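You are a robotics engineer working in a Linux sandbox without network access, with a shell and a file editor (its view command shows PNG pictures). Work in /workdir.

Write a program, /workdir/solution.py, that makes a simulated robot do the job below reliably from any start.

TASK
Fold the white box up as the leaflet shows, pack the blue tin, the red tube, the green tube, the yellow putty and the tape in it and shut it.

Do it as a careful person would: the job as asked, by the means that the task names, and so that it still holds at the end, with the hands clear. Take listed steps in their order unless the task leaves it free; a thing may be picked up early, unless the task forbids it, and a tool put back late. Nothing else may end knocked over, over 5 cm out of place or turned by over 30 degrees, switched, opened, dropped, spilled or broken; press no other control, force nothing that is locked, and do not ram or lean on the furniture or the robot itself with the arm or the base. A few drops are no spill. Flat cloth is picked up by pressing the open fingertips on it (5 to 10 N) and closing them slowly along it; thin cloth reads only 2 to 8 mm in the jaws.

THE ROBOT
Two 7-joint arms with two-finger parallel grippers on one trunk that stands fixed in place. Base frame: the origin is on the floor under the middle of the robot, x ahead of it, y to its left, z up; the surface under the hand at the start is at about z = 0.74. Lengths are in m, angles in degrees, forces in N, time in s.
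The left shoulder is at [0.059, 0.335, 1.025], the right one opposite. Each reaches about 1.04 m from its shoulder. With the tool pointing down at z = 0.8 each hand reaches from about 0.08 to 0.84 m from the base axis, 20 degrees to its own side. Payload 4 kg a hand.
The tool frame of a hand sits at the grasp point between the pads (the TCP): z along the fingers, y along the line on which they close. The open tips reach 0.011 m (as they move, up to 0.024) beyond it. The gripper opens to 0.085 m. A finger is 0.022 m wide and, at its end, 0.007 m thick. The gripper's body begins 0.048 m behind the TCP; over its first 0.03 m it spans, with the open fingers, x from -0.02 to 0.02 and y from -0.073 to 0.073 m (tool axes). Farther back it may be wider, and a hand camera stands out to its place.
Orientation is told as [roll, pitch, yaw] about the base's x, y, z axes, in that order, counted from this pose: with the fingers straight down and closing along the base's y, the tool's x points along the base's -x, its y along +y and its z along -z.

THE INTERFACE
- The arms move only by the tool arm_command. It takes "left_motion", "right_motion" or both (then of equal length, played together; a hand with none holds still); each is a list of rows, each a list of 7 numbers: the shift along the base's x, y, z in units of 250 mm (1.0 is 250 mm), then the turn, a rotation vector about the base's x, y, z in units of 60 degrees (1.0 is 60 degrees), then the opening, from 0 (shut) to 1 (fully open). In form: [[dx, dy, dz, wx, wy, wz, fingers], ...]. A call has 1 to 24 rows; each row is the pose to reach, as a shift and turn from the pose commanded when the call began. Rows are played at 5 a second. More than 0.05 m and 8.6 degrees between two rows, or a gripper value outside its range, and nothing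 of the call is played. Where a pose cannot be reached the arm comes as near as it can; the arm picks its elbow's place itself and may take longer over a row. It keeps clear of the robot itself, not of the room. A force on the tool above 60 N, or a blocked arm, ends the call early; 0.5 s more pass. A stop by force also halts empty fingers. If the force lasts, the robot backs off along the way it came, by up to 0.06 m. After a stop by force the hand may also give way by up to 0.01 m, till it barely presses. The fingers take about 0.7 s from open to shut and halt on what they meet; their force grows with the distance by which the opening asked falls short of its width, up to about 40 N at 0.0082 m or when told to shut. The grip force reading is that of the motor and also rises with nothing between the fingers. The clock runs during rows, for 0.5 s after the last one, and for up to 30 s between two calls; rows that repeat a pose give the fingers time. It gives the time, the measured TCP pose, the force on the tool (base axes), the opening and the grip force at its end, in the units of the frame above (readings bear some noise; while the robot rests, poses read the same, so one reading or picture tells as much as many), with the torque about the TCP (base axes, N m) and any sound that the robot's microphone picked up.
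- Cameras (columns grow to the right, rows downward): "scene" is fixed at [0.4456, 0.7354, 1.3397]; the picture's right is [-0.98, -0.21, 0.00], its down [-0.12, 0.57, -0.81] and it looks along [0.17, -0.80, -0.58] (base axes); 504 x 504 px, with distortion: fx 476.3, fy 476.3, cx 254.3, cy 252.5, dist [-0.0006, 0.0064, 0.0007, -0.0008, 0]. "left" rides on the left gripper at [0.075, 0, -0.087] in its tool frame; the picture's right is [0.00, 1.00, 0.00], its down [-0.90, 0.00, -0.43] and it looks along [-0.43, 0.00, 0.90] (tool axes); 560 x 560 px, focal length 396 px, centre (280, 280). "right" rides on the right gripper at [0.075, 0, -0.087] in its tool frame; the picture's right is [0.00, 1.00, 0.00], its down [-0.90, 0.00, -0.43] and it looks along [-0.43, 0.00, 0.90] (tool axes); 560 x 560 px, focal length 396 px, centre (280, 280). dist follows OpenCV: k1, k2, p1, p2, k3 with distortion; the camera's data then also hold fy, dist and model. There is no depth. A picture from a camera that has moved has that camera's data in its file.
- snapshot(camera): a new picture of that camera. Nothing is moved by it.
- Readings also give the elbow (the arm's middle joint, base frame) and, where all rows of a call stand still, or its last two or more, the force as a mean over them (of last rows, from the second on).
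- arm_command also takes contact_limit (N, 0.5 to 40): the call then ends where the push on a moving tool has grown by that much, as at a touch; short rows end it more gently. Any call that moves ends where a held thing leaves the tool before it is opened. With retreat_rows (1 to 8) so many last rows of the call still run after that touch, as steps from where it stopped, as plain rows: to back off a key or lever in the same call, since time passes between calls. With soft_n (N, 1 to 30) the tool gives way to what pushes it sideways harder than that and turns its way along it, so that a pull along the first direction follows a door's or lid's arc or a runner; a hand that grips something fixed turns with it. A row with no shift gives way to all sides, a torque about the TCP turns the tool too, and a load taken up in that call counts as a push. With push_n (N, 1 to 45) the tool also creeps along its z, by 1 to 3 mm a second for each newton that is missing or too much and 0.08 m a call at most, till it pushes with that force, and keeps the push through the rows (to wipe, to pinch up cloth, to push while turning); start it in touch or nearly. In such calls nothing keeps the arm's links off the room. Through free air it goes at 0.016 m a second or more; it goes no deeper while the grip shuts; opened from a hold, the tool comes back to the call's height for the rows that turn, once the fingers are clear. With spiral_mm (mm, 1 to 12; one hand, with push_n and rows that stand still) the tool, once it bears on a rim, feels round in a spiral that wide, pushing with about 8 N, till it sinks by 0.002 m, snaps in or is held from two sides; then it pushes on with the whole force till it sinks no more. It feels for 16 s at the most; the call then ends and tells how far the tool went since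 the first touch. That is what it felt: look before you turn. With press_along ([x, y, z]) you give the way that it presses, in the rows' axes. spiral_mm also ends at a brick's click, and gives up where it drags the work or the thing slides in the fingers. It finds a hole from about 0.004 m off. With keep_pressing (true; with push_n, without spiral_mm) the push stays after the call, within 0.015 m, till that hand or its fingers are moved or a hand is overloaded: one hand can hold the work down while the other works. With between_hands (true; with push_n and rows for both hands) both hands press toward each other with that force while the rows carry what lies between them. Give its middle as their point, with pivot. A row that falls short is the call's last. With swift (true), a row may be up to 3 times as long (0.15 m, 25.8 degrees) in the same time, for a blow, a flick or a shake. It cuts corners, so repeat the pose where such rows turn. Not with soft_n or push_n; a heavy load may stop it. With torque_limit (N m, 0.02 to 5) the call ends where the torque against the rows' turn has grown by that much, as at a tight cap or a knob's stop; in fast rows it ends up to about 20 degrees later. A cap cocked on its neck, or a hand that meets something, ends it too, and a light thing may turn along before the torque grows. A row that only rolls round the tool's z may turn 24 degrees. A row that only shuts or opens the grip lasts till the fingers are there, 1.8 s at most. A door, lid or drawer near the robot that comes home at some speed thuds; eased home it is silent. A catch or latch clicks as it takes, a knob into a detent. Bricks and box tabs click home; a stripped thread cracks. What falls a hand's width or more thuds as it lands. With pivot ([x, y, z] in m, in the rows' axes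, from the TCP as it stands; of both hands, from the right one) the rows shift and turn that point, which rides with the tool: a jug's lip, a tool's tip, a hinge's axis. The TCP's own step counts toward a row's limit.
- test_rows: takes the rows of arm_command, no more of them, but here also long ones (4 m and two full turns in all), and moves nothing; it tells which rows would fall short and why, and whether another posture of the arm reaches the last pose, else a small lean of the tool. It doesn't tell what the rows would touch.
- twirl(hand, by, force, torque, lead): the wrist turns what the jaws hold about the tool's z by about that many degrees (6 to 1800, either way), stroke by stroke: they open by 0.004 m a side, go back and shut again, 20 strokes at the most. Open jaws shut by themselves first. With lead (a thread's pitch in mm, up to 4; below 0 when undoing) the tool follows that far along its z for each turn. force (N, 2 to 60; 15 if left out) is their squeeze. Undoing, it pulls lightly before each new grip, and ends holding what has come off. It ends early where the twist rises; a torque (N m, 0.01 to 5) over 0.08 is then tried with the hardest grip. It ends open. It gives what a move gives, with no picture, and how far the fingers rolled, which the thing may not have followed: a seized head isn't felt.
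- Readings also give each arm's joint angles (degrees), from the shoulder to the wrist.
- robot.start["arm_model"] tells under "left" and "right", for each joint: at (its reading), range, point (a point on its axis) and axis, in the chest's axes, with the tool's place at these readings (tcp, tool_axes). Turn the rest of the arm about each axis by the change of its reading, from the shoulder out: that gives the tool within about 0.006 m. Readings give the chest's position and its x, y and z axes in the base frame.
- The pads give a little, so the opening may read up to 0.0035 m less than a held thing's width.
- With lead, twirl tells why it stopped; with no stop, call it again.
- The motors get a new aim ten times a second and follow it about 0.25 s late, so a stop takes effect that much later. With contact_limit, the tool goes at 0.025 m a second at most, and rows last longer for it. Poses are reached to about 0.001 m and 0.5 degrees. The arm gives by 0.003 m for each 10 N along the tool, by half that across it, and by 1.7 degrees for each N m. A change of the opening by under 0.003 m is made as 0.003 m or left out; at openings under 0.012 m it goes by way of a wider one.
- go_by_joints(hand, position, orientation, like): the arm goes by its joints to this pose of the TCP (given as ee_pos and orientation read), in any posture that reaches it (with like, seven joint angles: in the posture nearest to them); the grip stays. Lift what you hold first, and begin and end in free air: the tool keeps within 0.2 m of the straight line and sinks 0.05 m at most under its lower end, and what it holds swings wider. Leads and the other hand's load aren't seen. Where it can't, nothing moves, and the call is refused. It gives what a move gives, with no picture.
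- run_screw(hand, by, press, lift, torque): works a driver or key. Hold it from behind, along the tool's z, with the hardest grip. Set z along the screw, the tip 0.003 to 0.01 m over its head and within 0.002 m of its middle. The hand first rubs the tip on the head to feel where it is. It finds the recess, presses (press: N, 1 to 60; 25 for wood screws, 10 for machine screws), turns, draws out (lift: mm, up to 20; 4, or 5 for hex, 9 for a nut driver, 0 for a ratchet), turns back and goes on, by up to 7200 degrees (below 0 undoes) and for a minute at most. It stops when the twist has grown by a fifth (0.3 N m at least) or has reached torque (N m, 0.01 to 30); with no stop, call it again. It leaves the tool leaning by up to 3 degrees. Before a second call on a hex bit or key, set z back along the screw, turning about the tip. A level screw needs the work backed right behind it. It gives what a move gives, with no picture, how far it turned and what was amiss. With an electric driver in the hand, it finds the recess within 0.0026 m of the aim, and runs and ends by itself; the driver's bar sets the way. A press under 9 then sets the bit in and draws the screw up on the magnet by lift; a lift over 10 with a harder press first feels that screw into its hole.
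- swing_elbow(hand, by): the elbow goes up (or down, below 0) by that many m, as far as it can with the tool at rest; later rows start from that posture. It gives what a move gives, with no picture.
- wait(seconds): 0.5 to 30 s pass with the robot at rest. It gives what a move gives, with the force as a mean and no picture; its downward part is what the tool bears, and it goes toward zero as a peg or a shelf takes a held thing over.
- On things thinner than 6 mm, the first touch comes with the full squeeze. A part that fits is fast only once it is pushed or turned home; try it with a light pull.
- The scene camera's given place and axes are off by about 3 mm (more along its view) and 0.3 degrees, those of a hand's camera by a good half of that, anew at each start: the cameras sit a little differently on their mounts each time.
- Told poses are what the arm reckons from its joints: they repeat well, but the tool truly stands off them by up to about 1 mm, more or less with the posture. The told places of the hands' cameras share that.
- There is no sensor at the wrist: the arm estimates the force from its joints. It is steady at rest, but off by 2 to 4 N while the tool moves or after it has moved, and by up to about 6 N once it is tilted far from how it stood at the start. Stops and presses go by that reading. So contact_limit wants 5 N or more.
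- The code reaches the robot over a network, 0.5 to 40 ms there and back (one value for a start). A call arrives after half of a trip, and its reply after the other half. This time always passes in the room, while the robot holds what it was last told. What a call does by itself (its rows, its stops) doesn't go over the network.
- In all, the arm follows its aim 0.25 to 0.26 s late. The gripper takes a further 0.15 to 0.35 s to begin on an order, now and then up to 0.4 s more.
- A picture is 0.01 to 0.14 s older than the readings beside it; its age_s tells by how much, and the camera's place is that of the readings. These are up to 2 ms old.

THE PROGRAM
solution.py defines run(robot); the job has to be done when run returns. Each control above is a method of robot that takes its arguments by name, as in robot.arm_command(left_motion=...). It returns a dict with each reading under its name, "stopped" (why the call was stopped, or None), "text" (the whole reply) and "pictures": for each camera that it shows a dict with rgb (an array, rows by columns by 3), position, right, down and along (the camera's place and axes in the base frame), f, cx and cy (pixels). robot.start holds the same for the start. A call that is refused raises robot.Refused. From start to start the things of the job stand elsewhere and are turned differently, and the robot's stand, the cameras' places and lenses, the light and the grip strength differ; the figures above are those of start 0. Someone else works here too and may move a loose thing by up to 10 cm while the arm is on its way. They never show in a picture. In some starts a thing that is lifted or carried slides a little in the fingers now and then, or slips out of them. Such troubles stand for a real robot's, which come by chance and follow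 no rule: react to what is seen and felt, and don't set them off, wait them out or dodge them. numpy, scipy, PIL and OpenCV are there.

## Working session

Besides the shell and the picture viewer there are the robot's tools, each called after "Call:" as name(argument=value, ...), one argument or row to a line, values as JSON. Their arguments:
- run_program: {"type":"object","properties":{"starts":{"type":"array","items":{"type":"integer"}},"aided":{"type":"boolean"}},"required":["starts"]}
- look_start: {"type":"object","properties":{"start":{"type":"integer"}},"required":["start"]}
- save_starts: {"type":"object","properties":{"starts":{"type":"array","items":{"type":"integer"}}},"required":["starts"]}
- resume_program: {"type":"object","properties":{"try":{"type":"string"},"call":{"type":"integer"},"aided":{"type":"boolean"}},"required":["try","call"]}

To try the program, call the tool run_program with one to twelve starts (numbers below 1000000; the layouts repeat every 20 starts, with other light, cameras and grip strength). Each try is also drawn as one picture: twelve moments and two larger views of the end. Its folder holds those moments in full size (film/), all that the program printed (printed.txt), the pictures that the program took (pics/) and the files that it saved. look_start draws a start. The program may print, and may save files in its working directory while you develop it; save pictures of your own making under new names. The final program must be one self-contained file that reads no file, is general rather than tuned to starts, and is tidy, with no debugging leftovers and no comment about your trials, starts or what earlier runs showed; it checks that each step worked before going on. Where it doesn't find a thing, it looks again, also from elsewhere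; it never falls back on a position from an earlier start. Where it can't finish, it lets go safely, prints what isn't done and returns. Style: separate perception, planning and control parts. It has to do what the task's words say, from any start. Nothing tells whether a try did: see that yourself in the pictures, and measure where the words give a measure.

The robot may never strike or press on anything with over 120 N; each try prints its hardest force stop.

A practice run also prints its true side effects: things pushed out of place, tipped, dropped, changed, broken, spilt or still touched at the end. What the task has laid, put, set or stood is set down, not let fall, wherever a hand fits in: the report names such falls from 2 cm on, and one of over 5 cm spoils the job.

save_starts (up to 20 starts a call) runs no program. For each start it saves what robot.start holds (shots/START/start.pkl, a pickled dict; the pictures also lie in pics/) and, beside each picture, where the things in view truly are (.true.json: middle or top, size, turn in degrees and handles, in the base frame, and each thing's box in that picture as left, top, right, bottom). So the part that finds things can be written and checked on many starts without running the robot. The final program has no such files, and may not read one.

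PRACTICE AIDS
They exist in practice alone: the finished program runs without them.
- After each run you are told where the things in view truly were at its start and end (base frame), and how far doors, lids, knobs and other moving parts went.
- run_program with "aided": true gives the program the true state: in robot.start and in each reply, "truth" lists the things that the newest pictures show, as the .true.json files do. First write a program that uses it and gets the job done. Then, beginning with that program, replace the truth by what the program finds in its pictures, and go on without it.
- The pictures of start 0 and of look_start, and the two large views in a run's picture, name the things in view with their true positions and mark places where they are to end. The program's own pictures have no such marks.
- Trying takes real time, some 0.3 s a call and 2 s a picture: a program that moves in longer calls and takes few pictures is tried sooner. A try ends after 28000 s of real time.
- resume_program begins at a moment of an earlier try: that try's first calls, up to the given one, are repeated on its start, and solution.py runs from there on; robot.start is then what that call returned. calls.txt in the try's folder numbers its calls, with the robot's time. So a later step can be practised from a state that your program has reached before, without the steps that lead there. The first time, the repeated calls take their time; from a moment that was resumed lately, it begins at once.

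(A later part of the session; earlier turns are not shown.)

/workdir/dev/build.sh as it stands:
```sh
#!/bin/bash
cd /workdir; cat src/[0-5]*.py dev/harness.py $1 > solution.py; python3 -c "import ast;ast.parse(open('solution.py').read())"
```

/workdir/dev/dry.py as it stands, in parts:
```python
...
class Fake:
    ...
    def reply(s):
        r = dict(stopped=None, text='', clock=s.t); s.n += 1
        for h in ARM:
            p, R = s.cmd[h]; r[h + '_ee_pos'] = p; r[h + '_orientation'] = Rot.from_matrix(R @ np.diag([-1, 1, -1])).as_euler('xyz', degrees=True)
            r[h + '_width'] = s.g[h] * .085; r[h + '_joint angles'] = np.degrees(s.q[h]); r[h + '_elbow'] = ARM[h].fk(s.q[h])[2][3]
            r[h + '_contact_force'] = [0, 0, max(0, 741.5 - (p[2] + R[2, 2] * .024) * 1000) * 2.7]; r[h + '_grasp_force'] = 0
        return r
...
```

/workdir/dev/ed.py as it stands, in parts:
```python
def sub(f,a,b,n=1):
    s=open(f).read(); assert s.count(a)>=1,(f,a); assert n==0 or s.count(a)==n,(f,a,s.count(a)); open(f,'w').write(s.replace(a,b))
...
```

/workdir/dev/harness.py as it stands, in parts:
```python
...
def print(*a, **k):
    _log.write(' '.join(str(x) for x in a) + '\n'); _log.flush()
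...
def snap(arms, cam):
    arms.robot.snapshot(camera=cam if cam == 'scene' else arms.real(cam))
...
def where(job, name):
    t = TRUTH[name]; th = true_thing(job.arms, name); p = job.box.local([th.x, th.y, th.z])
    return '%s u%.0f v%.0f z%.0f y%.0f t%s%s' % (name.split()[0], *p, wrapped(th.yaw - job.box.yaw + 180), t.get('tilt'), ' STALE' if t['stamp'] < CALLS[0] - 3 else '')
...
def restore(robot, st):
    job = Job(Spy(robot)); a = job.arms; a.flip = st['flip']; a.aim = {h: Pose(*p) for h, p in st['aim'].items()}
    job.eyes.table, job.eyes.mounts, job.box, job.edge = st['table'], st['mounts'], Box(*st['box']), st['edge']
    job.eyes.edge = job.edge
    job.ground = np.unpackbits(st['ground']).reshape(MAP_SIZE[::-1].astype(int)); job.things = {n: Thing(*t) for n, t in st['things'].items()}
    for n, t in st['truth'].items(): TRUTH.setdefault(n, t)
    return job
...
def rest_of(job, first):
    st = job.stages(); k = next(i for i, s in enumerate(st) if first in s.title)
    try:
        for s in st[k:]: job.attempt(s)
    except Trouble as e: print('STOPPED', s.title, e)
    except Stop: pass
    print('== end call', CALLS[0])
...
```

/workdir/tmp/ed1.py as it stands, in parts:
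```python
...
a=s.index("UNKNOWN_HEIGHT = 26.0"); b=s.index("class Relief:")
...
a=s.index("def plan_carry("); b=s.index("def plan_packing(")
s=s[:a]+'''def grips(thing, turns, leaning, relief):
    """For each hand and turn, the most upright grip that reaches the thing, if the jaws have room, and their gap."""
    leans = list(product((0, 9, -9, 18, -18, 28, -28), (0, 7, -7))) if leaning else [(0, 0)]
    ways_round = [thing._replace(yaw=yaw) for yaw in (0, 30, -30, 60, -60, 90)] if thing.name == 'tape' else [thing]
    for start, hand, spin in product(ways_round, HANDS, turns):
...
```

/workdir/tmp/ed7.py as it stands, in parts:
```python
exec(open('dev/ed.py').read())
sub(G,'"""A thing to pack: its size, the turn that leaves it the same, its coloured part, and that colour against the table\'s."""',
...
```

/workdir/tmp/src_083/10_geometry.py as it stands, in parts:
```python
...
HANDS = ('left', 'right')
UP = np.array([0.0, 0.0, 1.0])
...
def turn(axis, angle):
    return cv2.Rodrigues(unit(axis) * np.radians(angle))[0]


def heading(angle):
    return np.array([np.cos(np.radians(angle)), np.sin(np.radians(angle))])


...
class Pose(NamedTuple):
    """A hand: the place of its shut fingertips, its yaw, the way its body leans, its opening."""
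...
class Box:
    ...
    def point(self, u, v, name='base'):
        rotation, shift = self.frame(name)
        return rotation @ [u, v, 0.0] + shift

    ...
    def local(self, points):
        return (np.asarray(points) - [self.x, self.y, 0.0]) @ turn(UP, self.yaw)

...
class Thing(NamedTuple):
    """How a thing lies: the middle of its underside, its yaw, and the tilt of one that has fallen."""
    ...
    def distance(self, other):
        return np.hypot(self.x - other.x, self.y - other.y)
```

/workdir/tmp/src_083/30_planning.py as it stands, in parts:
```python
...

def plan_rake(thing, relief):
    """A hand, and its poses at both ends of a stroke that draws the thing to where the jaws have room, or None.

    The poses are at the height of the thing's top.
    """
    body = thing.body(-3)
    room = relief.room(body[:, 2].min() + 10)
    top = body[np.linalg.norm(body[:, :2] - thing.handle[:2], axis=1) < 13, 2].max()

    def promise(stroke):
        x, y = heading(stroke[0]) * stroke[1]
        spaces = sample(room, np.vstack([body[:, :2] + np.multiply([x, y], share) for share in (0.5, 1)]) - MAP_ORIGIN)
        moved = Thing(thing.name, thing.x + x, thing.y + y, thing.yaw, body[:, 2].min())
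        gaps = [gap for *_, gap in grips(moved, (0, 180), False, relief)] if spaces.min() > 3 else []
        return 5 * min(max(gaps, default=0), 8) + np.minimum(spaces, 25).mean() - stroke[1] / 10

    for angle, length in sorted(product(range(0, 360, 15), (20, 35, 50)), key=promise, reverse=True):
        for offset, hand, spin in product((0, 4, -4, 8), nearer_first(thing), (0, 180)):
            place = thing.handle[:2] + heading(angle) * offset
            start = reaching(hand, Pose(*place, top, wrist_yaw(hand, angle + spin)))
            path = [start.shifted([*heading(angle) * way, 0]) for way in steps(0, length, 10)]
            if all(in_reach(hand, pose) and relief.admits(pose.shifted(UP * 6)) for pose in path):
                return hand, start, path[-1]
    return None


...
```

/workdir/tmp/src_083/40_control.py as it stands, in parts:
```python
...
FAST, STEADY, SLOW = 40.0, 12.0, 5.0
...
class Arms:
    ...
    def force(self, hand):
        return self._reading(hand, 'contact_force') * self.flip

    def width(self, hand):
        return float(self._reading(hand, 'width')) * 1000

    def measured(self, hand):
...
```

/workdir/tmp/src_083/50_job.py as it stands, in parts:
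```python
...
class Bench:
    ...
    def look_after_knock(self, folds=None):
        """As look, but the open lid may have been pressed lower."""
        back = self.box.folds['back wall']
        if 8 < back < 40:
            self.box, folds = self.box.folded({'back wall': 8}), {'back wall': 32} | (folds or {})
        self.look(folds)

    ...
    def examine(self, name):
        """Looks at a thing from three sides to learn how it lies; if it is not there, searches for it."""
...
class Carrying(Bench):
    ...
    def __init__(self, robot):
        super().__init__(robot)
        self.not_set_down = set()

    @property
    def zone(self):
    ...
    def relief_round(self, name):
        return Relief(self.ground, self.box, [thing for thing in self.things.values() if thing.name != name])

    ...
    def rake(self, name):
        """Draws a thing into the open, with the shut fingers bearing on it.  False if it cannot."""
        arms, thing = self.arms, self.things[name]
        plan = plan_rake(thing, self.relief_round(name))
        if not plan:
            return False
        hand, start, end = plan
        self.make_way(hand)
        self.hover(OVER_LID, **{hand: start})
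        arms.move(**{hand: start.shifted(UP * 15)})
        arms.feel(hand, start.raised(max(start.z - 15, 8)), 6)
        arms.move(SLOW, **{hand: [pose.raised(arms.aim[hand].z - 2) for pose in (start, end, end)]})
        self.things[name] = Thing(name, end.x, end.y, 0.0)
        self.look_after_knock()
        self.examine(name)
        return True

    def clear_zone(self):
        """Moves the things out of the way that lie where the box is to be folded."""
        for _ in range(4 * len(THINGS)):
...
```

View /workdir/tmp/m3.png

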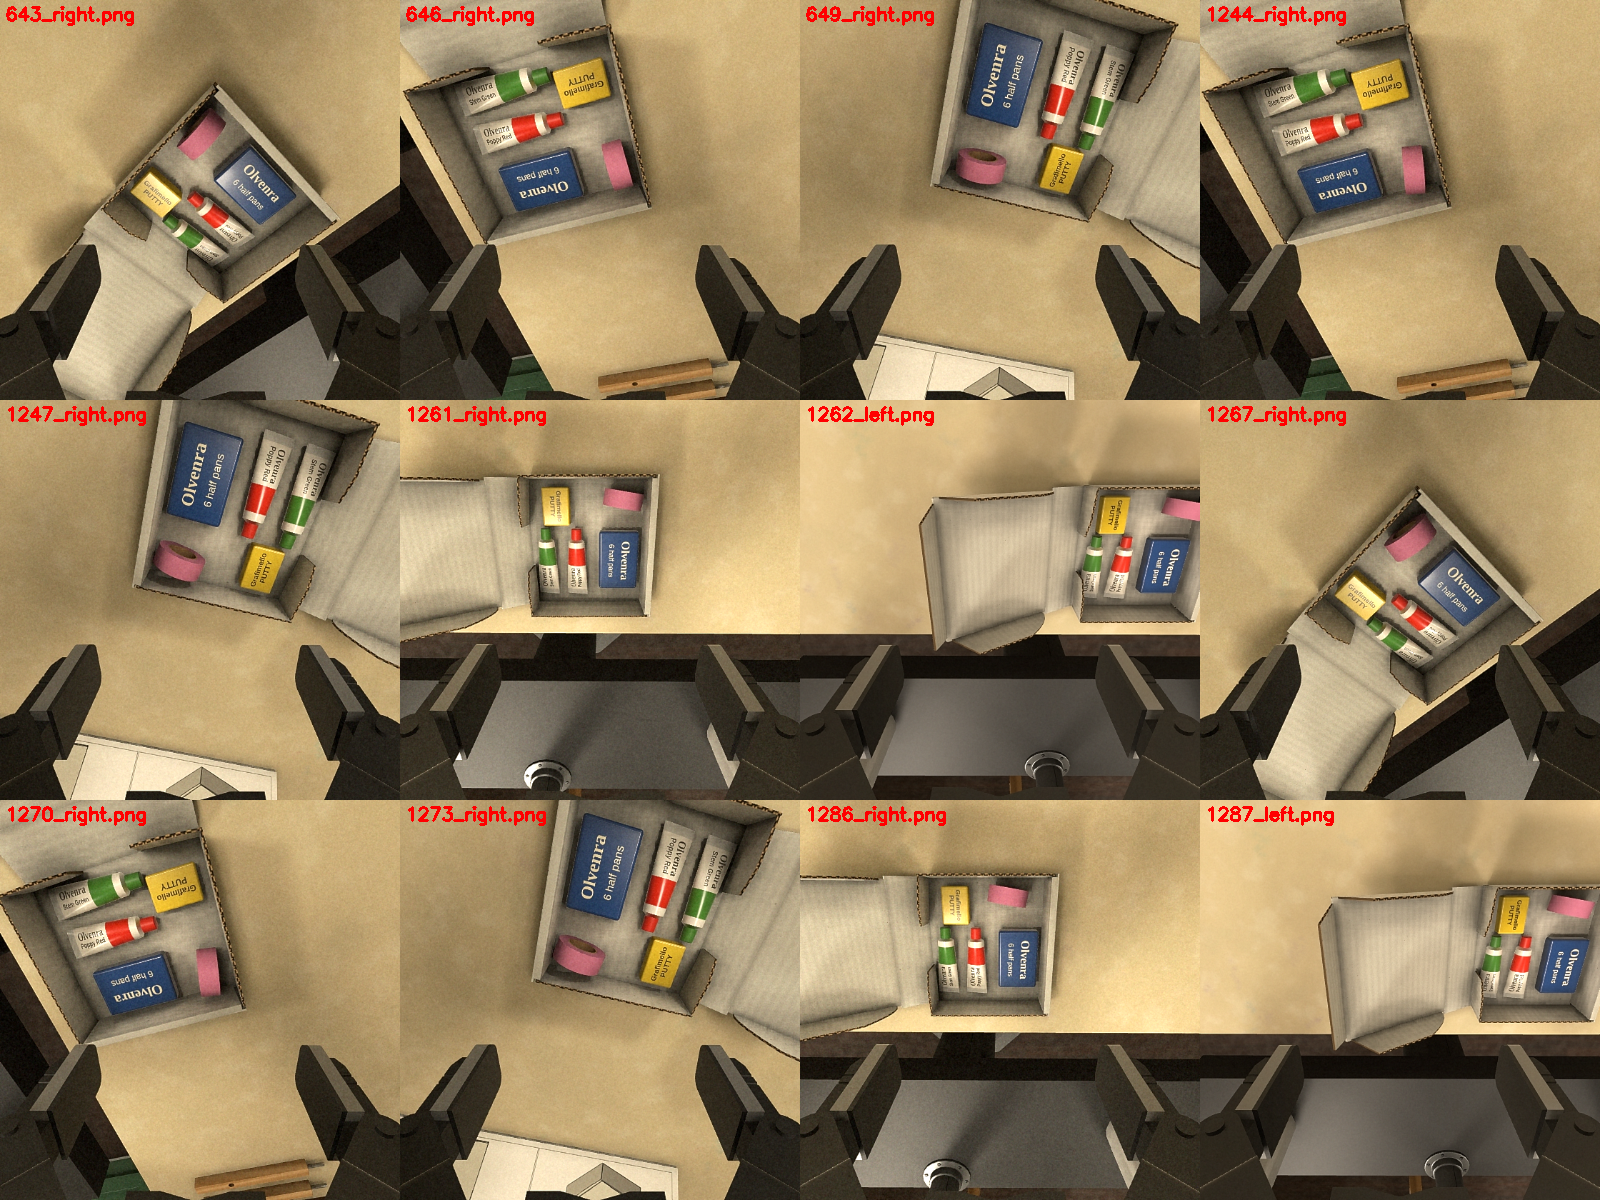

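```bash
cd /workdir && cat dev/mk.py; echo ----; cat dev/e4.py; echo ----; cat dev/e5.py; echo ----; sed -n '150,400p' dev/harness.py; sed -n 566,598p runs/084_start502/calls.txt
```

```text
"""python3 dev/mk.py RUN CALL experiment.py : builds solution.py that resumes with the saved state"""
import sys, glob, pickle, zlib, base64
run = glob.glob('/workdir/runs/%s*' % sys.argv[1])[0]
st = pickle.load(open(glob.glob(run + '/**/states.pkl', recursive=True)[0], 'rb'))[int(sys.argv[2])]
src = ''.join(open(f).read() for f in sorted(glob.glob('/workdir/src/[0-5]*.py'))) + open('/workdir/dev/harness.py').read()
src += '\nimport zlib, base64\nSTATE = _pickle.loads(zlib.decompress(base64.b64decode(%r)))\n' % base64.b64encode(zlib.compress(pickle.dumps(st)))
open('/workdir/solution.py', 'w').write(src + open(sys.argv[3]).read())
print(run.split('/')[-1])
----

def run(robot):
    job = restore(robot, STATE)
    rest_of(job, 'tuck')
----
_seat0 = Folding.seat_tabs
def _seat(self):
    a = self.arms; m0 = a.move
    verbose(self, FRONT)
    try: _seat0(self)
    finally: a.move = m0
Folding.seat_tabs = _seat
_look1 = Bench.look
def _look2(self, *a, **k):
    out = _look1(self, *a, **k)
    t = true_box(self.arms)
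    if t.folds.get('inner wall', 0) > 40: print('  WALL', ' '.join('%.1f' % t.folds[n] for n in FRONT))
    return out
Bench.look = _look2
----
    t = true_thing(job.arms, th.name)
    return '%.0f %.0f %.0f z%.0f err %.1f %.1f %.0f' % (t.x, t.y, t.yaw, t.z, th.x - t.x, th.y - t.y, 0 if th.name == 'tape' else wrapped(th.yaw - t.yaw, 360 if 'tube' in th.name else 180))
def where(job, name):
    t = TRUTH[name]; th = true_thing(job.arms, name); p = job.box.local([th.x, th.y, th.z])
    return '%s u%.0f v%.0f z%.0f y%.0f t%s%s' % (name.split()[0], *p, wrapped(th.yaw - job.box.yaw + 180), t.get('tilt'), ' STALE' if t['stamp'] < CALLS[0] - 3 else '')
_close0 = Carrying.look_closely
def _close(self, hand, pose, name):
    n = self.arms.robot.npic; _close0(self, hand, pose, name)
    if self.arms.robot.npic == n + 1: print('    close', hand, name, thing_err(self, self.things[name]))
Carrying.look_closely = _close
_round0 = Bench.views_round
def _round(self, x, y):
    views = _round0(self, x, y); record(self, 'round', views, name=NAME[0], box=bx(self.box)); return views
Bench.views_round = _round; NAME = [None]
_exam0 = Bench.examine
def _exam(self, name):
    n = self.arms.robot.npic; NAME[0] = name
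    try: _exam0(self, name)
    finally: NAME[0] = None
    th = self.things[name]; tilt = np.degrees(np.arccos(min(abs(th.axes[2, 2]), 1)))
    if name in TRUTH: print('    EXAM', where(self, name), '| err', (th.placed(UP * th.kind.height / 2) - true_thing(self.arms, name)[1:3].__add__((true_thing(self.arms, name).z,))).round(), 't%.0f' % tilt, 'p%d' % (self.arms.robot.npic - n))
    else: print('    EXAM', name, np.array(th[1:]), 'p%d' % (self.arms.robot.npic - n))
Bench.examine = _exam
_rake0 = Carrying.rake
def _rake(self, name):
    p = plan_rake(self.things[name], self.relief_round(name))
    if p: print('    RAKE', p[0][0].upper(), self.box.local(p[1].tip).round(), '>', self.box.local(p[2].tip)[:2].round(), 'call', CALLS[0])
    return _rake0(self, name)
Carrying.rake = _rake
_afresh0 = Bench.start_afresh
def _afresh(self, folds=None):
    import sys
    e = sys.exc_info()[1]
    if e and not getattr(e, 'told', 0) and str(e) != 'drop': print('  MISHAP', str(e)[:90], 'call', CALLS[0], self.box.local(self.arms.aim[self.arms.carrying].tip).round() if self.arms.carrying else '')
    _afresh0(self, folds)
Bench.start_afresh = _afresh
_survey0 = Bench.survey
def _survey(self):
    _survey0(self); b = self.box
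    if TRUTH: t = true_box(self.arms); print('  survey flip', self.arms.flip[1], 'box', np.array(bx(t)[:3]), 'err', np.array([b.x - t.x, b.y - t.y, wrapped(b.yaw - t.yaw)]), 'edge %.1f' % self.edge)
    print('   ', ' | '.join(n[:1] + ' ' + thing_err(self, th) for n, th in self.things.items()))
Bench.survey = _survey
def save_state(job):
    STATES[CALLS[0]] = dict(flip=job.arms.flip, aim={h: tuple(p) for h, p in job.arms.aim.items()}, table=job.eyes.table, mounts=job.eyes.mounts, box=job.box and bx(job.box), edge=job.edge,
                            ground=None if job.ground is None else np.packbits(job.ground), things={n: t and tuple(t) for n, t in job.things.items()}, truth=copy.deepcopy(TRUTH))
    _pickle.dump(STATES, open('states.pkl', 'wb'))
def restore(robot, st):
    job = Job(Spy(robot)); a = job.arms; a.flip = st['flip']; a.aim = {h: Pose(*p) for h, p in st['aim'].items()}
    job.eyes.table, job.eyes.mounts, job.box, job.edge = st['table'], st['mounts'], Box(*st['box']), st['edge']
    job.eyes.edge = job.edge
    job.ground = np.unpackbits(st['ground']).reshape(MAP_SIZE[::-1].astype(int)); job.things = {n: Thing(*t) for n, t in st['things'].items()}
    for n, t in st['truth'].items(): TRUTH.setdefault(n, t)
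    return job
class Stop(BaseException): pass
def _wrap(cls, n, state=True):
    f = getattr(cls, n)
    def g(self, *a, **k):
        if n == OPT['stop']: raise Stop
        if state: print('==', n, *[x for x in a if isinstance(x, str)], 'call', CALLS[0]); STEP[0] = n; save_state(self)
        try: return f(self, *a, **k)
        except Trouble as e:
            if not getattr(e, 'told', 0) and str(e) != 'drop': e.told = 1; print('  TROUBLE in', n, ':', str(e)[:300], 'call', CALLS[0], '' if n == 'pack' else {h: np.array(p) for h, p in self.arms.aim.items()}); snap(self.arms, 'scene')
            raise
    setattr(cls, n, g)
for _n in 'loosen_wing loosen_far_side loosen_flap loosen_inner_wall fold_sides fold_ears roll_front tuck_front shift_tray fold_back fold_lid refold_lid pack check_packing shut_lid'.split(): _wrap(Job, _n)
for _n in 'survey slide_to_edge clear_zone let_go'.split(): _wrap(Job, _n, False)
_pick0 = Carrying.pick
def _pick(self, c):
    print('    carry', c.thing.name, c.hand, 'turn', round(c.start.yaw - c.thing.yaw) % 360, 'lean', np.array(c.start[4:6]) if c.thing.flat else np.array([99, -c.end.lean_x]), 'gap', c.gap, 'to', np.array(c.goal[1:4]), 'call', CALLS[0], '' if c.goal.z else 'park'); _pick0(self, c); print('    width %.1f g%.0f' % (self.arms.width(c.hand), self.arms._reading(c.hand, 'grasp_force')))
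Carrying.pick = _pick
_run0 = run
def run(robot):
    t0 = _time.time()
    try: _run0(Spy(robot))
    except Stop: pass
    _pickle.dump(JLOG, open('jlog.pkl', 'wb'))
    print('== end call', CALLS[0], 'real %.0f cpu %.0f' % (_time.time() - t0, _time.process_time()))
def verbose(job, names=None):
    """logs the truth after every move"""
    a = job.arms; m0 = a.move
    def move(*x, **k):
        m0(*x, **k); b = true_box(a)
        print('   ', ' '.join('%s%s F%s w%.1f g%.0f' % (h[0].upper(), b.local(a.measured(h).tip).round(1), (turn(UP, -b.yaw) @ a.force(h)).round(), a.width(h), a._reading(h, 'grasp_force')) for h in HANDS).replace('. ', ' ').replace('.]', ']').replace('  ', ' ').replace('  ', ' '),
              ' '.join('%s=%.0f' % (_abbr(n), v) for n, v in b.folds.items() if (n in names if names else abs(v) > 0.9)), 'box %.1f %.1f %.1f/%g' % (b.x, b.y, b.yaw, b.tilt))
    a.move = move
def rest_of(job, first):
    st = job.stages(); k = next(i for i, s in enumerate(st) if first in s.title)
    try:
        for s in st[k:]: job.attempt(s)
    except Trouble as e: print('STOPPED', s.title, e)
    except Stop: pass
    print('== end call', CALLS[0])
FRONT = ['front wall', 'wall top', 'inner wall']
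def joints(job, hand='right'):
    m0 = job.arms.move
    def mv(*a, **k):
        try: m0(*a, **k)
        finally:
            if hand in k: print('      j', np.array(job.arms._reading(hand, 'joint angles')).round(), job.arms._reading(hand, 'elbow') * 1000, job.arms.reply['clock'])
    job.arms.move = mv
566 1084.4 s swing_elbow
567 1084.4 s snapshot
568 1088.0 s arm_command
569 1089.2 s swing_elbow
570 1089.2 s snapshot
571 1095.1 s arm_command
572 1098.7 s arm_command
573 1099.9 s swing_elbow
574 1101.0 s arm_command
575 1102.6 s arm_command
576 1104.4 s arm_command
577 1105.5 s arm_command
578 1106.7 s arm_command
579 1110.0 s arm_command
580 1110.8 s swing_elbow
581 1111.7 s swing_elbow
582 1112.7 s wait
583 1112.7 s snapshot
584 1112.8 s snapshot
585 1116.7 s arm_command
586 1117.5 s swing_elbow
587 1119.4 s arm_command
588 1120.2 s swing_elbow
589 1120.2 s snapshot
590 1123.9 s arm_command
591 1124.7 s swing_elbow
592 1124.7 s snapshot
593 1128.4 s arm_command
594 1129.5 s swing_elbow
595 1129.6 s snapshot
596 1135.8 s arm_command
597 1139.4 s arm_command
598 1140.6 s swing_elbow
```

```bash
cd /workdir && cat > dev/e6.py <<'E'

def run(robot):
    job = restore(robot, STATE); a = job.arms
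    a.aim = {h: a.measured(h) for h in HANDS}
    job.things['tape'] = Thing('tape', *job.box.point(-60, -36)[:2], 0.0)
    job.not_set_down.add('tape')
    job.examine('tape')
    m0, f0 = a.move, a.feel
    def tell(tag):
        print('   ', tag, job.box.local(a.measured('left').tip).round(1), 'yaw %.0f' % a.aim['left'].yaw, (turn(UP, -job.box.yaw) @ a.force('left')).round(1), 'w%.1f' % a.width('left'), where(job, 'tape'), a.reply['stopped'])
    def move(*x, **k):
        if x and x[0] == SLOW and 'left' in k:
            p = k['left']
            for s in np.linspace(0, 1, 5):
                m0(SLOW, left=Pose(*(np.array(p[0]) * (1 - s) + np.array(p[-1]) * s))); tell('stroke')
            snap(a, 'left'); snap(a, 'scene')
        else:
            m0(*x, **k)
            if 'left' in k and a.aim['left'].z < 80: tell('move')
    def feel(*x, **k):
        r = f0(*x, **k); tell('feel'); return r
    a.move, a.feel = move, feel
    job.rake('tape')
E
python3 dev/mk.py 084_start502 538 dev/e6.py
```

```text
084_start502
```

Call:
resume_program(
  try="084_start502",
  call=570,
  aided=true,
)

```text
start 502: the program ran to its end; ended at 1150 s after 43 calls; force stops 0; side effects: none; picture: runs/085_start502/film.png
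truly, at the start (base frame, m): white box middle [0.392, -0.035, 0.741], turned -1.0 degrees; blue tin middle [0.469, 0.357, 0.749], turned -51.0 degrees; white box inside top [0.392, -0.034, 0.742], turned -1.0 degrees; red tube middle [0.319, 0.32, 0.748], turned 2.0 degrees; green tube middle [0.426, -0.308, 0.748], turned 13.0 degrees; yellow putty middle [0.531, -0.31, 0.748], turned 142.0 degrees; tape middle [0.615, -0.345, 0.749], turned 118.0 degrees; white box right lid wing middle [0.49, 0.163, 0.741], turned to 0.0 degrees (shut 90.0, open 0.0); white box right back ear middle [0.498, 0.063, 0.741], turned to 0.0 degrees (shut 90.0, open 0.0); white box inner wall middle [0.39, -0.189, 0.741], turned to -0.0 degrees (shut 90.0, open 0.0); white box lid middle [0.394, 0.16, 0.741], turned to 0.0 degrees (shut 90.0, open 0.0); white box right front ear middle [0.496, -0.138, 0.741], turned to -0.0 degrees (shut 90.0, open 0.0); white box wall top middle [0.39, -0.162, 0.741], turned to -0.0 degrees (shut 90.0, open 0.0); white box lid flap middle [0.395, 0.252, 0.741], turned to 0.0 degrees (shut 90.0, open 0.0); white box front wall middle [0.391, -0.135, 0.741], turned to -0.0 degrees (shut 90.0, open 0.0); white box back wall middle [0.393, 0.065, 0.741], turned to -0.0 degrees (shut 90.0, open 0.0)
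truly, at the end (base frame, m): white box middle [0.38, -0.083, 0.741], turned 0.0 degrees; blue tin middle [0.363, -0.119, 0.751], turned 180.0 degrees; white box inside top [0.38, -0.081, 0.742], turned 0.0 degrees; red tube middle [0.359, -0.065, 0.75], turned -1.0 degrees; green tube middle [0.359, -0.027, 0.75], turned 0.0 degrees; yellow putty middle [0.429, -0.042, 0.751], turned -180.0 degrees; tape middle [0.441, -0.119, 0.764], turned 93.0 degrees; white box wall top middle [0.38, -0.156, 0.79], turned to 86.6 degrees (shut 90.0, open 0.0); white box right side middle [0.461, -0.082, 0.766], turned to 89.7 degrees (shut 90.0, open 0.0); white box inner wall middle [0.38, -0.152, 0.766], turned to 92.5 degrees (shut 90.0, open 0.0); white box front wall middle [0.38, -0.159, 0.766], turned to 89.4 degrees (shut 90.0, open 0.0); cream window mount middle [0.353, 0.543, 0.755], turned -90.0 degrees; white box right back ear middle [0.434, -0.007, 0.765], turned to 85.2 degrees (shut 90.0, open 0.0); sheet rest middle [0.353, 0.543, 0.747], turned -90.0 degrees; white box left side middle [0.298, -0.083, 0.766], turned to 89.0 degrees (shut 90.0, open 0.0); white box left back ear middle [0.324, -0.01, 0.766], turned to 88.9 degrees (shut 90.0, open 0.0)
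truly, parts that move: white box right lid wing turns from 90 (shut) to 0 (open) degrees: 0 at the start, 0 to 148.7 on the way, 88.9 at the end; white box right back ear turns from 90 (shut) to 0 (open) degrees: 0 at the start, -18 to 151.5 on the way, 85.2 at the end; white box inner wall turns from 90 (shut) to 0 (open) degrees: -0 at the start, -0 to 122.3 on the way, 92.5 at the end; white box lid turns from 90 (shut) to 0 (open) degrees: 0 at the start, -1.2 to 2.9 on the way, -0.6 at the end; white box right front ear turns from 90 (shut) to 0 (open) degrees: -0 at the start, -18.1 to 141.8 on the way, 89.6 at the end; white box wall top turns from 90 (shut) to 0 (open) degrees: -0 at the start, -3.4 to 90.2 on the way, 86.6 at the end; white box lid flap turns from 90 (shut) to 0 (open) degrees: 0 at the start, 0 to 107.7 on the way, 54.4 at the end; white box front wall turns from 90 (shut) to 0 (open) degrees: -0 at the start, -1.9 to 91.1 on the way, 89.4 at the end
```

```bash
cd /workdir && cat runs/085_start502/log.txt; grep -n "tape" src/10_geometry.py src/20_perception.py | head -20; grep -n "GAPS\|SLOTS" src/10_geometry.py; sed -n '/^def jaw_points/,/^def hand_points/p;/^def finger_points/,/^def /p' src/10_geometry.py
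```

```text
    EXAM tape u-61 v-34 z24 y-93 t90 | err [1. 0. 1.] t90 p3
    RAKE L [-62. -34.  45.] > [-48. -20.] call 12
    move [-62.1 -34.8  60.5] yaw 225 [0.4 4.4 0.1] w0.0 tape u-61 v-34 z24 y-93 t90 None
    feel [-61.9 -34.5  44.9] yaw 225 [-0.2  3.   2.2] w0.0 tape u-61 v-34 z24 y-93 t90 stopped in row 5 (right hand): the force on the tool changed by as much as was asked; the commanded pose now lies on the row's line, as far along as the tool got
    stroke [-62.2 -34.   45.1] yaw 225 [1.  1.2 5.2] w0.0 tape u-61 v-34 z24 y-92 t89 None
    stroke [-61.2 -31.   46. ] yaw 225 [-1.8 -0.1  7.6] w0.0 tape u-61 v-32 z24 y-92 t90 None
    stroke [-58.9 -27.4  47.7] yaw 225 [-3.1  1.   9.3] w0.0 tape u-60 v-31 z25 y-93 t93 None
    stroke [-55.9 -22.3  48.9] yaw 225 [-3.6  0.4 12.1] w0.0 tape u-58 v-28 z26 y-93 t96 None
    stroke [-52.5 -19.   49.6] yaw 225 [-2.7  2.6 12.3] w0.0 tape u-57 v-26 z27 y-93 t100 None
    move [-47.6 -19.8  74.7] yaw 225 [ 0.   3.4 -0.3] w0.0 tape u-61 v-34 z24 y-93 t90 None
  look true 130 83 179.7/0 err [ 1.3  0.7 -0.1] BACK~32 t=1133
    EXAM tape u-60 v-36 z24 y-93 t90 | err [ 1. -0.  2.] t89 p3
src/10_geometry.py:212:    'tape': Kind(46, 46, 18, 1, _ring(46, 18), (-0.45, 0.03), (0.19, 0.75)),
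src/10_geometry.py:260:        if self.name == 'tape':
def finger_points(pose, section=FINGER, edges=(-11.0, 11.0)):
    """Points on the edges of both fingers, measured from the pose's tip."""
    setback = tip_setback(pose.opening)
    local = [(x, side * (pose.opening / 2 + y), -s - setback) for y, s in section for x in edges for side in (-1, 1)]
    return np.array(local) @ pose.axes.T


def jaw_points(pose):
def jaw_points(pose):
    """Points all over the fingers, their knuckles and the gap between their tips, in the room."""
    gap = [(-y, 0.0) for y in np.arange(6, pose.opening / 2 + 3, 6)]
    return finger_points(pose, gap + FINGER + KNUCKLE, np.linspace(-11, 11, 5)) + pose.tip


def hand_points(pose):
```

```bash
cd /workdir && cat dev/ed.py; cat dev/drop.py; cat dev/e1.py dev/e2.py; grep -n "GAPS\|^SLOTS" src/*.py; python3 - <<'E'
exec(open('dev/ed.py').read())
sub(P, '''def plan_rake(thing, relief):
    """A hand, and its poses at both ends of a stroke that draws the thing to where the jaws have room, or None.

    The poses are at the height of the thing's top.
    """''', '''def plan_rake(thing, relief, futile):
    """A hand, and its poses at both ends of a stroke that draws the thing to where the jaws have room, or None.

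    The poses are at the height of the thing's top.  Strokes much like the futile ones are left out.
    """''')
sub(P, '''    for angle, length in sorted(product(range(0, 360, 15), (20, 35, 50)), key=promise, reverse=True):
''', '''    strokes = [(angle, length) for angle, length in product(range(0, 360, 15), (20, 35, 50))
               if all(np.linalg.norm(heading(angle) * length - way) > 14 for way in futile)]
    for angle, length in sorted(strokes, key=promise, reverse=True):
''')
sub(J, '''        self.not_set_down = set()
''', '''        self.not_set_down = set()
        self.futile_strokes = []
''')
sub(J, "plan = plan_rake(thing, self.relief_round(name))", "plan = plan_rake(thing, self.relief_round(name), self.futile_strokes)")
sub(J, '''        self.look_after_knock()
        self.examine(name)
        return True
''', '''        self.look_after_knock()
        self.examine(name)
        moved = self.things[name].distance(thing) > 6
        self.futile_strokes = [] if moved else self.futile_strokes + [(end.tip - start.tip)[:2]]
        return True
''')
sub(H, "plan_rake(self.things[name], self.relief_round(name))", "plan_rake(self.things[name], self.relief_round(name), self.futile_strokes)")
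E
cat > dev/e6.py <<'E'

def run(robot):
    job = restore(robot, STATE); a = job.arms
    a.aim = {h: a.measured(h) for h in HANDS}
    job.things['tape'] = Thing('tape', *job.box.point(-60, -36)[:2], 0.0)
    job.not_set_down.add('tape')
    job.examine('tape')
    rest_of(job, 'pack the tape')
E
python3 dev/mk.py 084_start502 538 dev/e6.py
```

```text
def sub(f,a,b,n=1):
    s=open(f).read(); assert s.count(a)>=1,(f,a); assert n==0 or s.count(a)==n,(f,a,s.count(a)); open(f,'w').write(s.replace(a,b))
J,P,C,V,G,H,HEAD='src/50_job.py','src/30_planning.py','src/40_control.py','src/20_perception.py','src/10_geometry.py','dev/harness.py','src/00_head.py'

import random as _random
DROPPED = set(); _set0 = Carrying.set_down
def _set_down(self, carry):
    name = carry.thing.name
    if STEP[0] != 'pack' or name in DROPPED or carry.goal.z == 0: return _set0(self, carry)
    DROPPED.add(name); arms, hand = self.arms, carry.hand; width = arms.width(hand)
    path = [pose.opened(arms.aim[hand].opening) for pose in carry_path(carry, self.relief_round(name), self.box)][:-1]
    path = [Pose(*p) for p in between(path, 12)]
    near = [k for k, p in enumerate(path) if np.abs(self.box.local(p.tip)[:2]).max() < OPT.get('near', 112)]
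    k = _random.choice(near); arms.move(STEADY, **{hand: path[0]}); arms.carrying = None
    arms.move(25.0, **{hand: path[:k + 1]})
    arms.move(12.0, **{hand: [p.opened(width + 10) for p in [path[k]] + path[k:k + 3]]}); arms.wait(1); snap(arms, 'scene')
    print('  DROP', self.box.local(path[k].tip).round(), '->', where(self, name), 'call', CALLS[0]); raise Trouble('drop')
Carrying.set_down = _set_down
_attempt0 = Job.attempt
def _attempt(self, stage):
    try: _attempt0(self, stage)
    except Trouble as e:
        if not stage.title.startswith('pack'): raise
        print('  GAVE UP', where(self, stage.title[9:]), 'call', CALLS[0])
Job.attempt = _attempt
def run(robot):
    job = restore(robot, STATE); a = job.arms
    box, arms, self = job.box, job.arms, job
    W = ['back wall', 'lid', 'near wing', 'far wing', 'flap', 'near side', 'far side']
    verbose(job, W)
    hold = box.pose(0, 138, 0, 180, (-3, -24))
    path = [hold.at(box.folded({'back wall': back, 'lid': 0}).point(0, 140, 'lid') + UP * 6) for back in steps(75, 0)]
    self.hover(left=path[0])
    arms.move(STEADY, left=path)
    arms.press('left', hold, HOLD_FORCE)
    box = box.folded({'back wall': 0, 'lid': 0})
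    for top, dwell in ((143, 15), (143, 15), (147, 15), (150, 15), (150, 30)):
        print('TRY', top, dwell)
        self.crease(box, 'right', 'far wing', (-77.1, 225), 9, (-180, (-4, 18)), top, dwell)
        snap(a, 'scene'); a.wait(10); show(a, 'rest')
def run(robot):
    job = restore(robot, STATE); a = job.arms
    box, arms, self = job.box, job.arms, job
    W = ['back wall', 'lid', 'near wing', 'far wing', 'flap', 'near side', 'far side']
    snap(a, 'scene'); show(a, 'before')
    stop = against(box, 'front wall', 0, -105, box.pose(0, 0, 0, 270, (0, -35)))
    stations = [(12, 0, 122, 38), (50, 0, 120, 35), (90, 0, 105, 32), (90, 15, 90, 30), (90, 32, 70, 28),
                (90, 45, 58, 28), (90, 60, 55, 26)]
    rows = between(stations, 5)
    path = [behind_lid(box, *row) for row in rows]
    ready = {'left': stop.shifted(box.way(0, -20)), 'right': path[0].shifted(box.way(0, 60))}
    self.hover(OVER_LID, **ready)
    arms.move(**ready)
    verbose(job, W)
    arms.move(STEADY, left=stop, right=path[0])
    arms.move(STEADY, right=path[:15]); snap(a, 'scene')
    for row, pose in list(zip(rows, path))[15:]:
        print(row)
        arms.move(STEADY, right=[pose])
        if np.linalg.norm(a.force("right")) > 30: break
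src/30_planning.py:253:GAPS = (12, 8, 5, 3)
src/30_planning.py:254:SLOTS = {'blue tin': (18, -33.5), 'red tube': (22, 18.5), 'green tube': (22, 56.5),
src/30_planning.py:315:        return next((gap for gap in GAPS if self.admits(widened(pose, gap))), 0)
084_start502
```

Call:
resume_program(
  try="084_start502",
  call=570,
  aided=true,
)

```text
start 502: the program ran to its end; ended at 1320 s after 137 calls; force stops 0; side effects: none; picture: runs/086_start502/film.png
truly, at the start (base frame, m): white box middle [0.392, -0.035, 0.741], turned -1.0 degrees; blue tin middle [0.469, 0.357, 0.749], turned -51.0 degrees; white box inside top [0.392, -0.034, 0.742], turned -1.0 degrees; red tube middle [0.319, 0.32, 0.748], turned 2.0 degrees; green tube middle [0.426, -0.308, 0.748], turned 13.0 degrees; yellow putty middle [0.531, -0.31, 0.748], turned 142.0 degrees; tape middle [0.615, -0.345, 0.749], turned 118.0 degrees; white box right lid wing middle [0.49, 0.163, 0.741], turned to 0.0 degrees (shut 90.0, open 0.0); white box right back ear middle [0.498, 0.063, 0.741], turned to 0.0 degrees (shut 90.0, open 0.0); white box inner wall middle [0.39, -0.189, 0.741], turned to -0.0 degrees (shut 90.0, open 0.0); white box lid middle [0.394, 0.16, 0.741], turned to 0.0 degrees (shut 90.0, open 0.0); white box right front ear middle [0.496, -0.138, 0.741], turned to -0.0 degrees (shut 90.0, open 0.0); white box wall top middle [0.39, -0.162, 0.741], turned to -0.0 degrees (shut 90.0, open 0.0); white box lid flap middle [0.395, 0.252, 0.741], turned to 0.0 degrees (shut 90.0, open 0.0); white box front wall middle [0.391, -0.135, 0.741], turned to -0.0 degrees (shut 90.0, open 0.0); white box back wall middle [0.393, 0.065, 0.741], turned to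 -0.0 degrees (shut 90.0, open 0.0)
truly, at the end (base frame, m): white box middle [0.381, -0.089, 0.741], turned -1.0 degrees; white box inside top [0.381, -0.087, 0.742], turned -1.0 degrees; white box wall top middle [0.379, -0.162, 0.79], turned to 85.2 degrees (shut 90.0, open 0.0); white box lid middle [0.381, -0.082, 0.79], turned to 92.5 degrees (shut 90.0, open 0.0); white box lid flap middle [0.379, -0.155, 0.77], turned to 87.2 degrees (shut 90.0, open 0.0); white box inner wall middle [0.379, -0.158, 0.766], turned to 94.0 degrees (shut 90.0, open 0.0); white box front wall middle [0.379, -0.165, 0.766], turned to 89.4 degrees (shut 90.0, open 0.0); white box back wall middle [0.382, -0.012, 0.766], turned to 87.4 degrees (shut 90.0, open 0.0); white box right back ear middle [0.437, -0.017, 0.765], turned to 89.4 degrees (shut 90.0, open 0.0); white box right front ear middle [0.431, -0.163, 0.766], turned to 89.6 degrees (shut 90.0, open 0.0); white box right lid wing middle [0.458, -0.087, 0.771], turned to 88.7 degrees (shut 90.0, open 0.0); white box left lid wing middle [0.303, -0.084, 0.771], turned to 89.3 degrees (shut 90.0, open 0.0); white box right side middle [0.462, -0.09, 0.766], turned to 89.7 degrees (shut 90.0, open 0.0); white box left side middle [0.299, -0.087, 0.766], turned to 89.2 degrees (shut 90.0, open 0.0); easel upright middle [0.427, -0.465, 0.748], turned -90.0 degrees; easel upright middle [0.427, -0.517, 0.748], turned -90.0 degrees
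truly, parts that move: white box right lid wing turns from 90 (shut) to 0 (open) degrees: 0 at the start, 0 to 88.9 on the way, 88.7 at the end; white box right back ear turns from 90 (shut) to 0 (open) degrees: 0 at the start, 0 to 90 on the way, 89.4 at the end; white box inner wall turns from 90 (shut) to 0 (open) degrees: -0 at the start, -0 to 94 on the way, 94 at the end; white box lid turns from 90 (shut) to 0 (open) degrees: 0 at the start, -0.7 to 92.5 on the way, 92.5 at the end; white box right front ear turns from 90 (shut) to 0 (open) degrees: -0 at the start, -0 to 89.6 on the way, 89.6 at the end; white box wall top turns from 90 (shut) to 0 (open) degrees: -0 at the start, -0 to 86.6 on the way, 85.2 at the end; white box lid flap turns from 90 (shut) to 0 (open) degrees: 0 at the start, 0 to 106.3 on the way, 87.2 at the end; white box front wall turns from 90 (shut) to 0 (open) degrees: -0 at the start, -0 to 89.8 on the way, 89.4 at the end
```

```bash
cd /workdir && cat runs/086_start502/log.txt
```

```text
    EXAM tape u-61 v-34 z24 y-93 t90 | err [ 1. -0.  1.] t90 p3
== pack tape call 12
    RAKE L [-62. -34.  45.] > [-45. -24.] call 12
  look true 130 83 179.7/0 err [ 1.4  0.7 -0.1] BACK~32 t=1132
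    EXAM tape u-60 v-37 z24 y-89 t90 | err [ 1. -1.  2.] t89 p3
    RAKE L [-61. -36.  46.] > [-56. -17.] call 37
  look true 130 83 179.7/0 err [ 1.4  0.4 -0.1] BACK~32 t=1172
    EXAM tape u-60 v-19 z24 y-89 t90 | err [ 1. -0.  1.] t90 p3
    carry tape left turn 90 lean [99 42] gap 12 to [559.3 100.    0. ] call 64 park
    width 42.4 g34
    close left tape 540 100 68 z9 err -0.3 -0.6 0
    close left tape 540 100 68 z9 err -0.5 0.1 0
    carry tape left turn 180 lean [0. 0.] gap 12 to [428.1 102.8  -0.4] call 80 
    width 45.6 g33
    close left tape 429 105 99 z11 err -1.4 0.8 0
== check_packing call 90
  look true 132 85 181.0/0 err [ 1.1  0.7 -0.2]  t=1241
== shut_lid call 108
  look true 131 89 181.2/0 err [ 0.  -0.8 -0.7] BACK=87 LID=92 FLAP=87 t=1320
== end call 137
```

```bash
cd /workdir && bash dev/build.sh dev/drop.py
```

```text
(no output)
```

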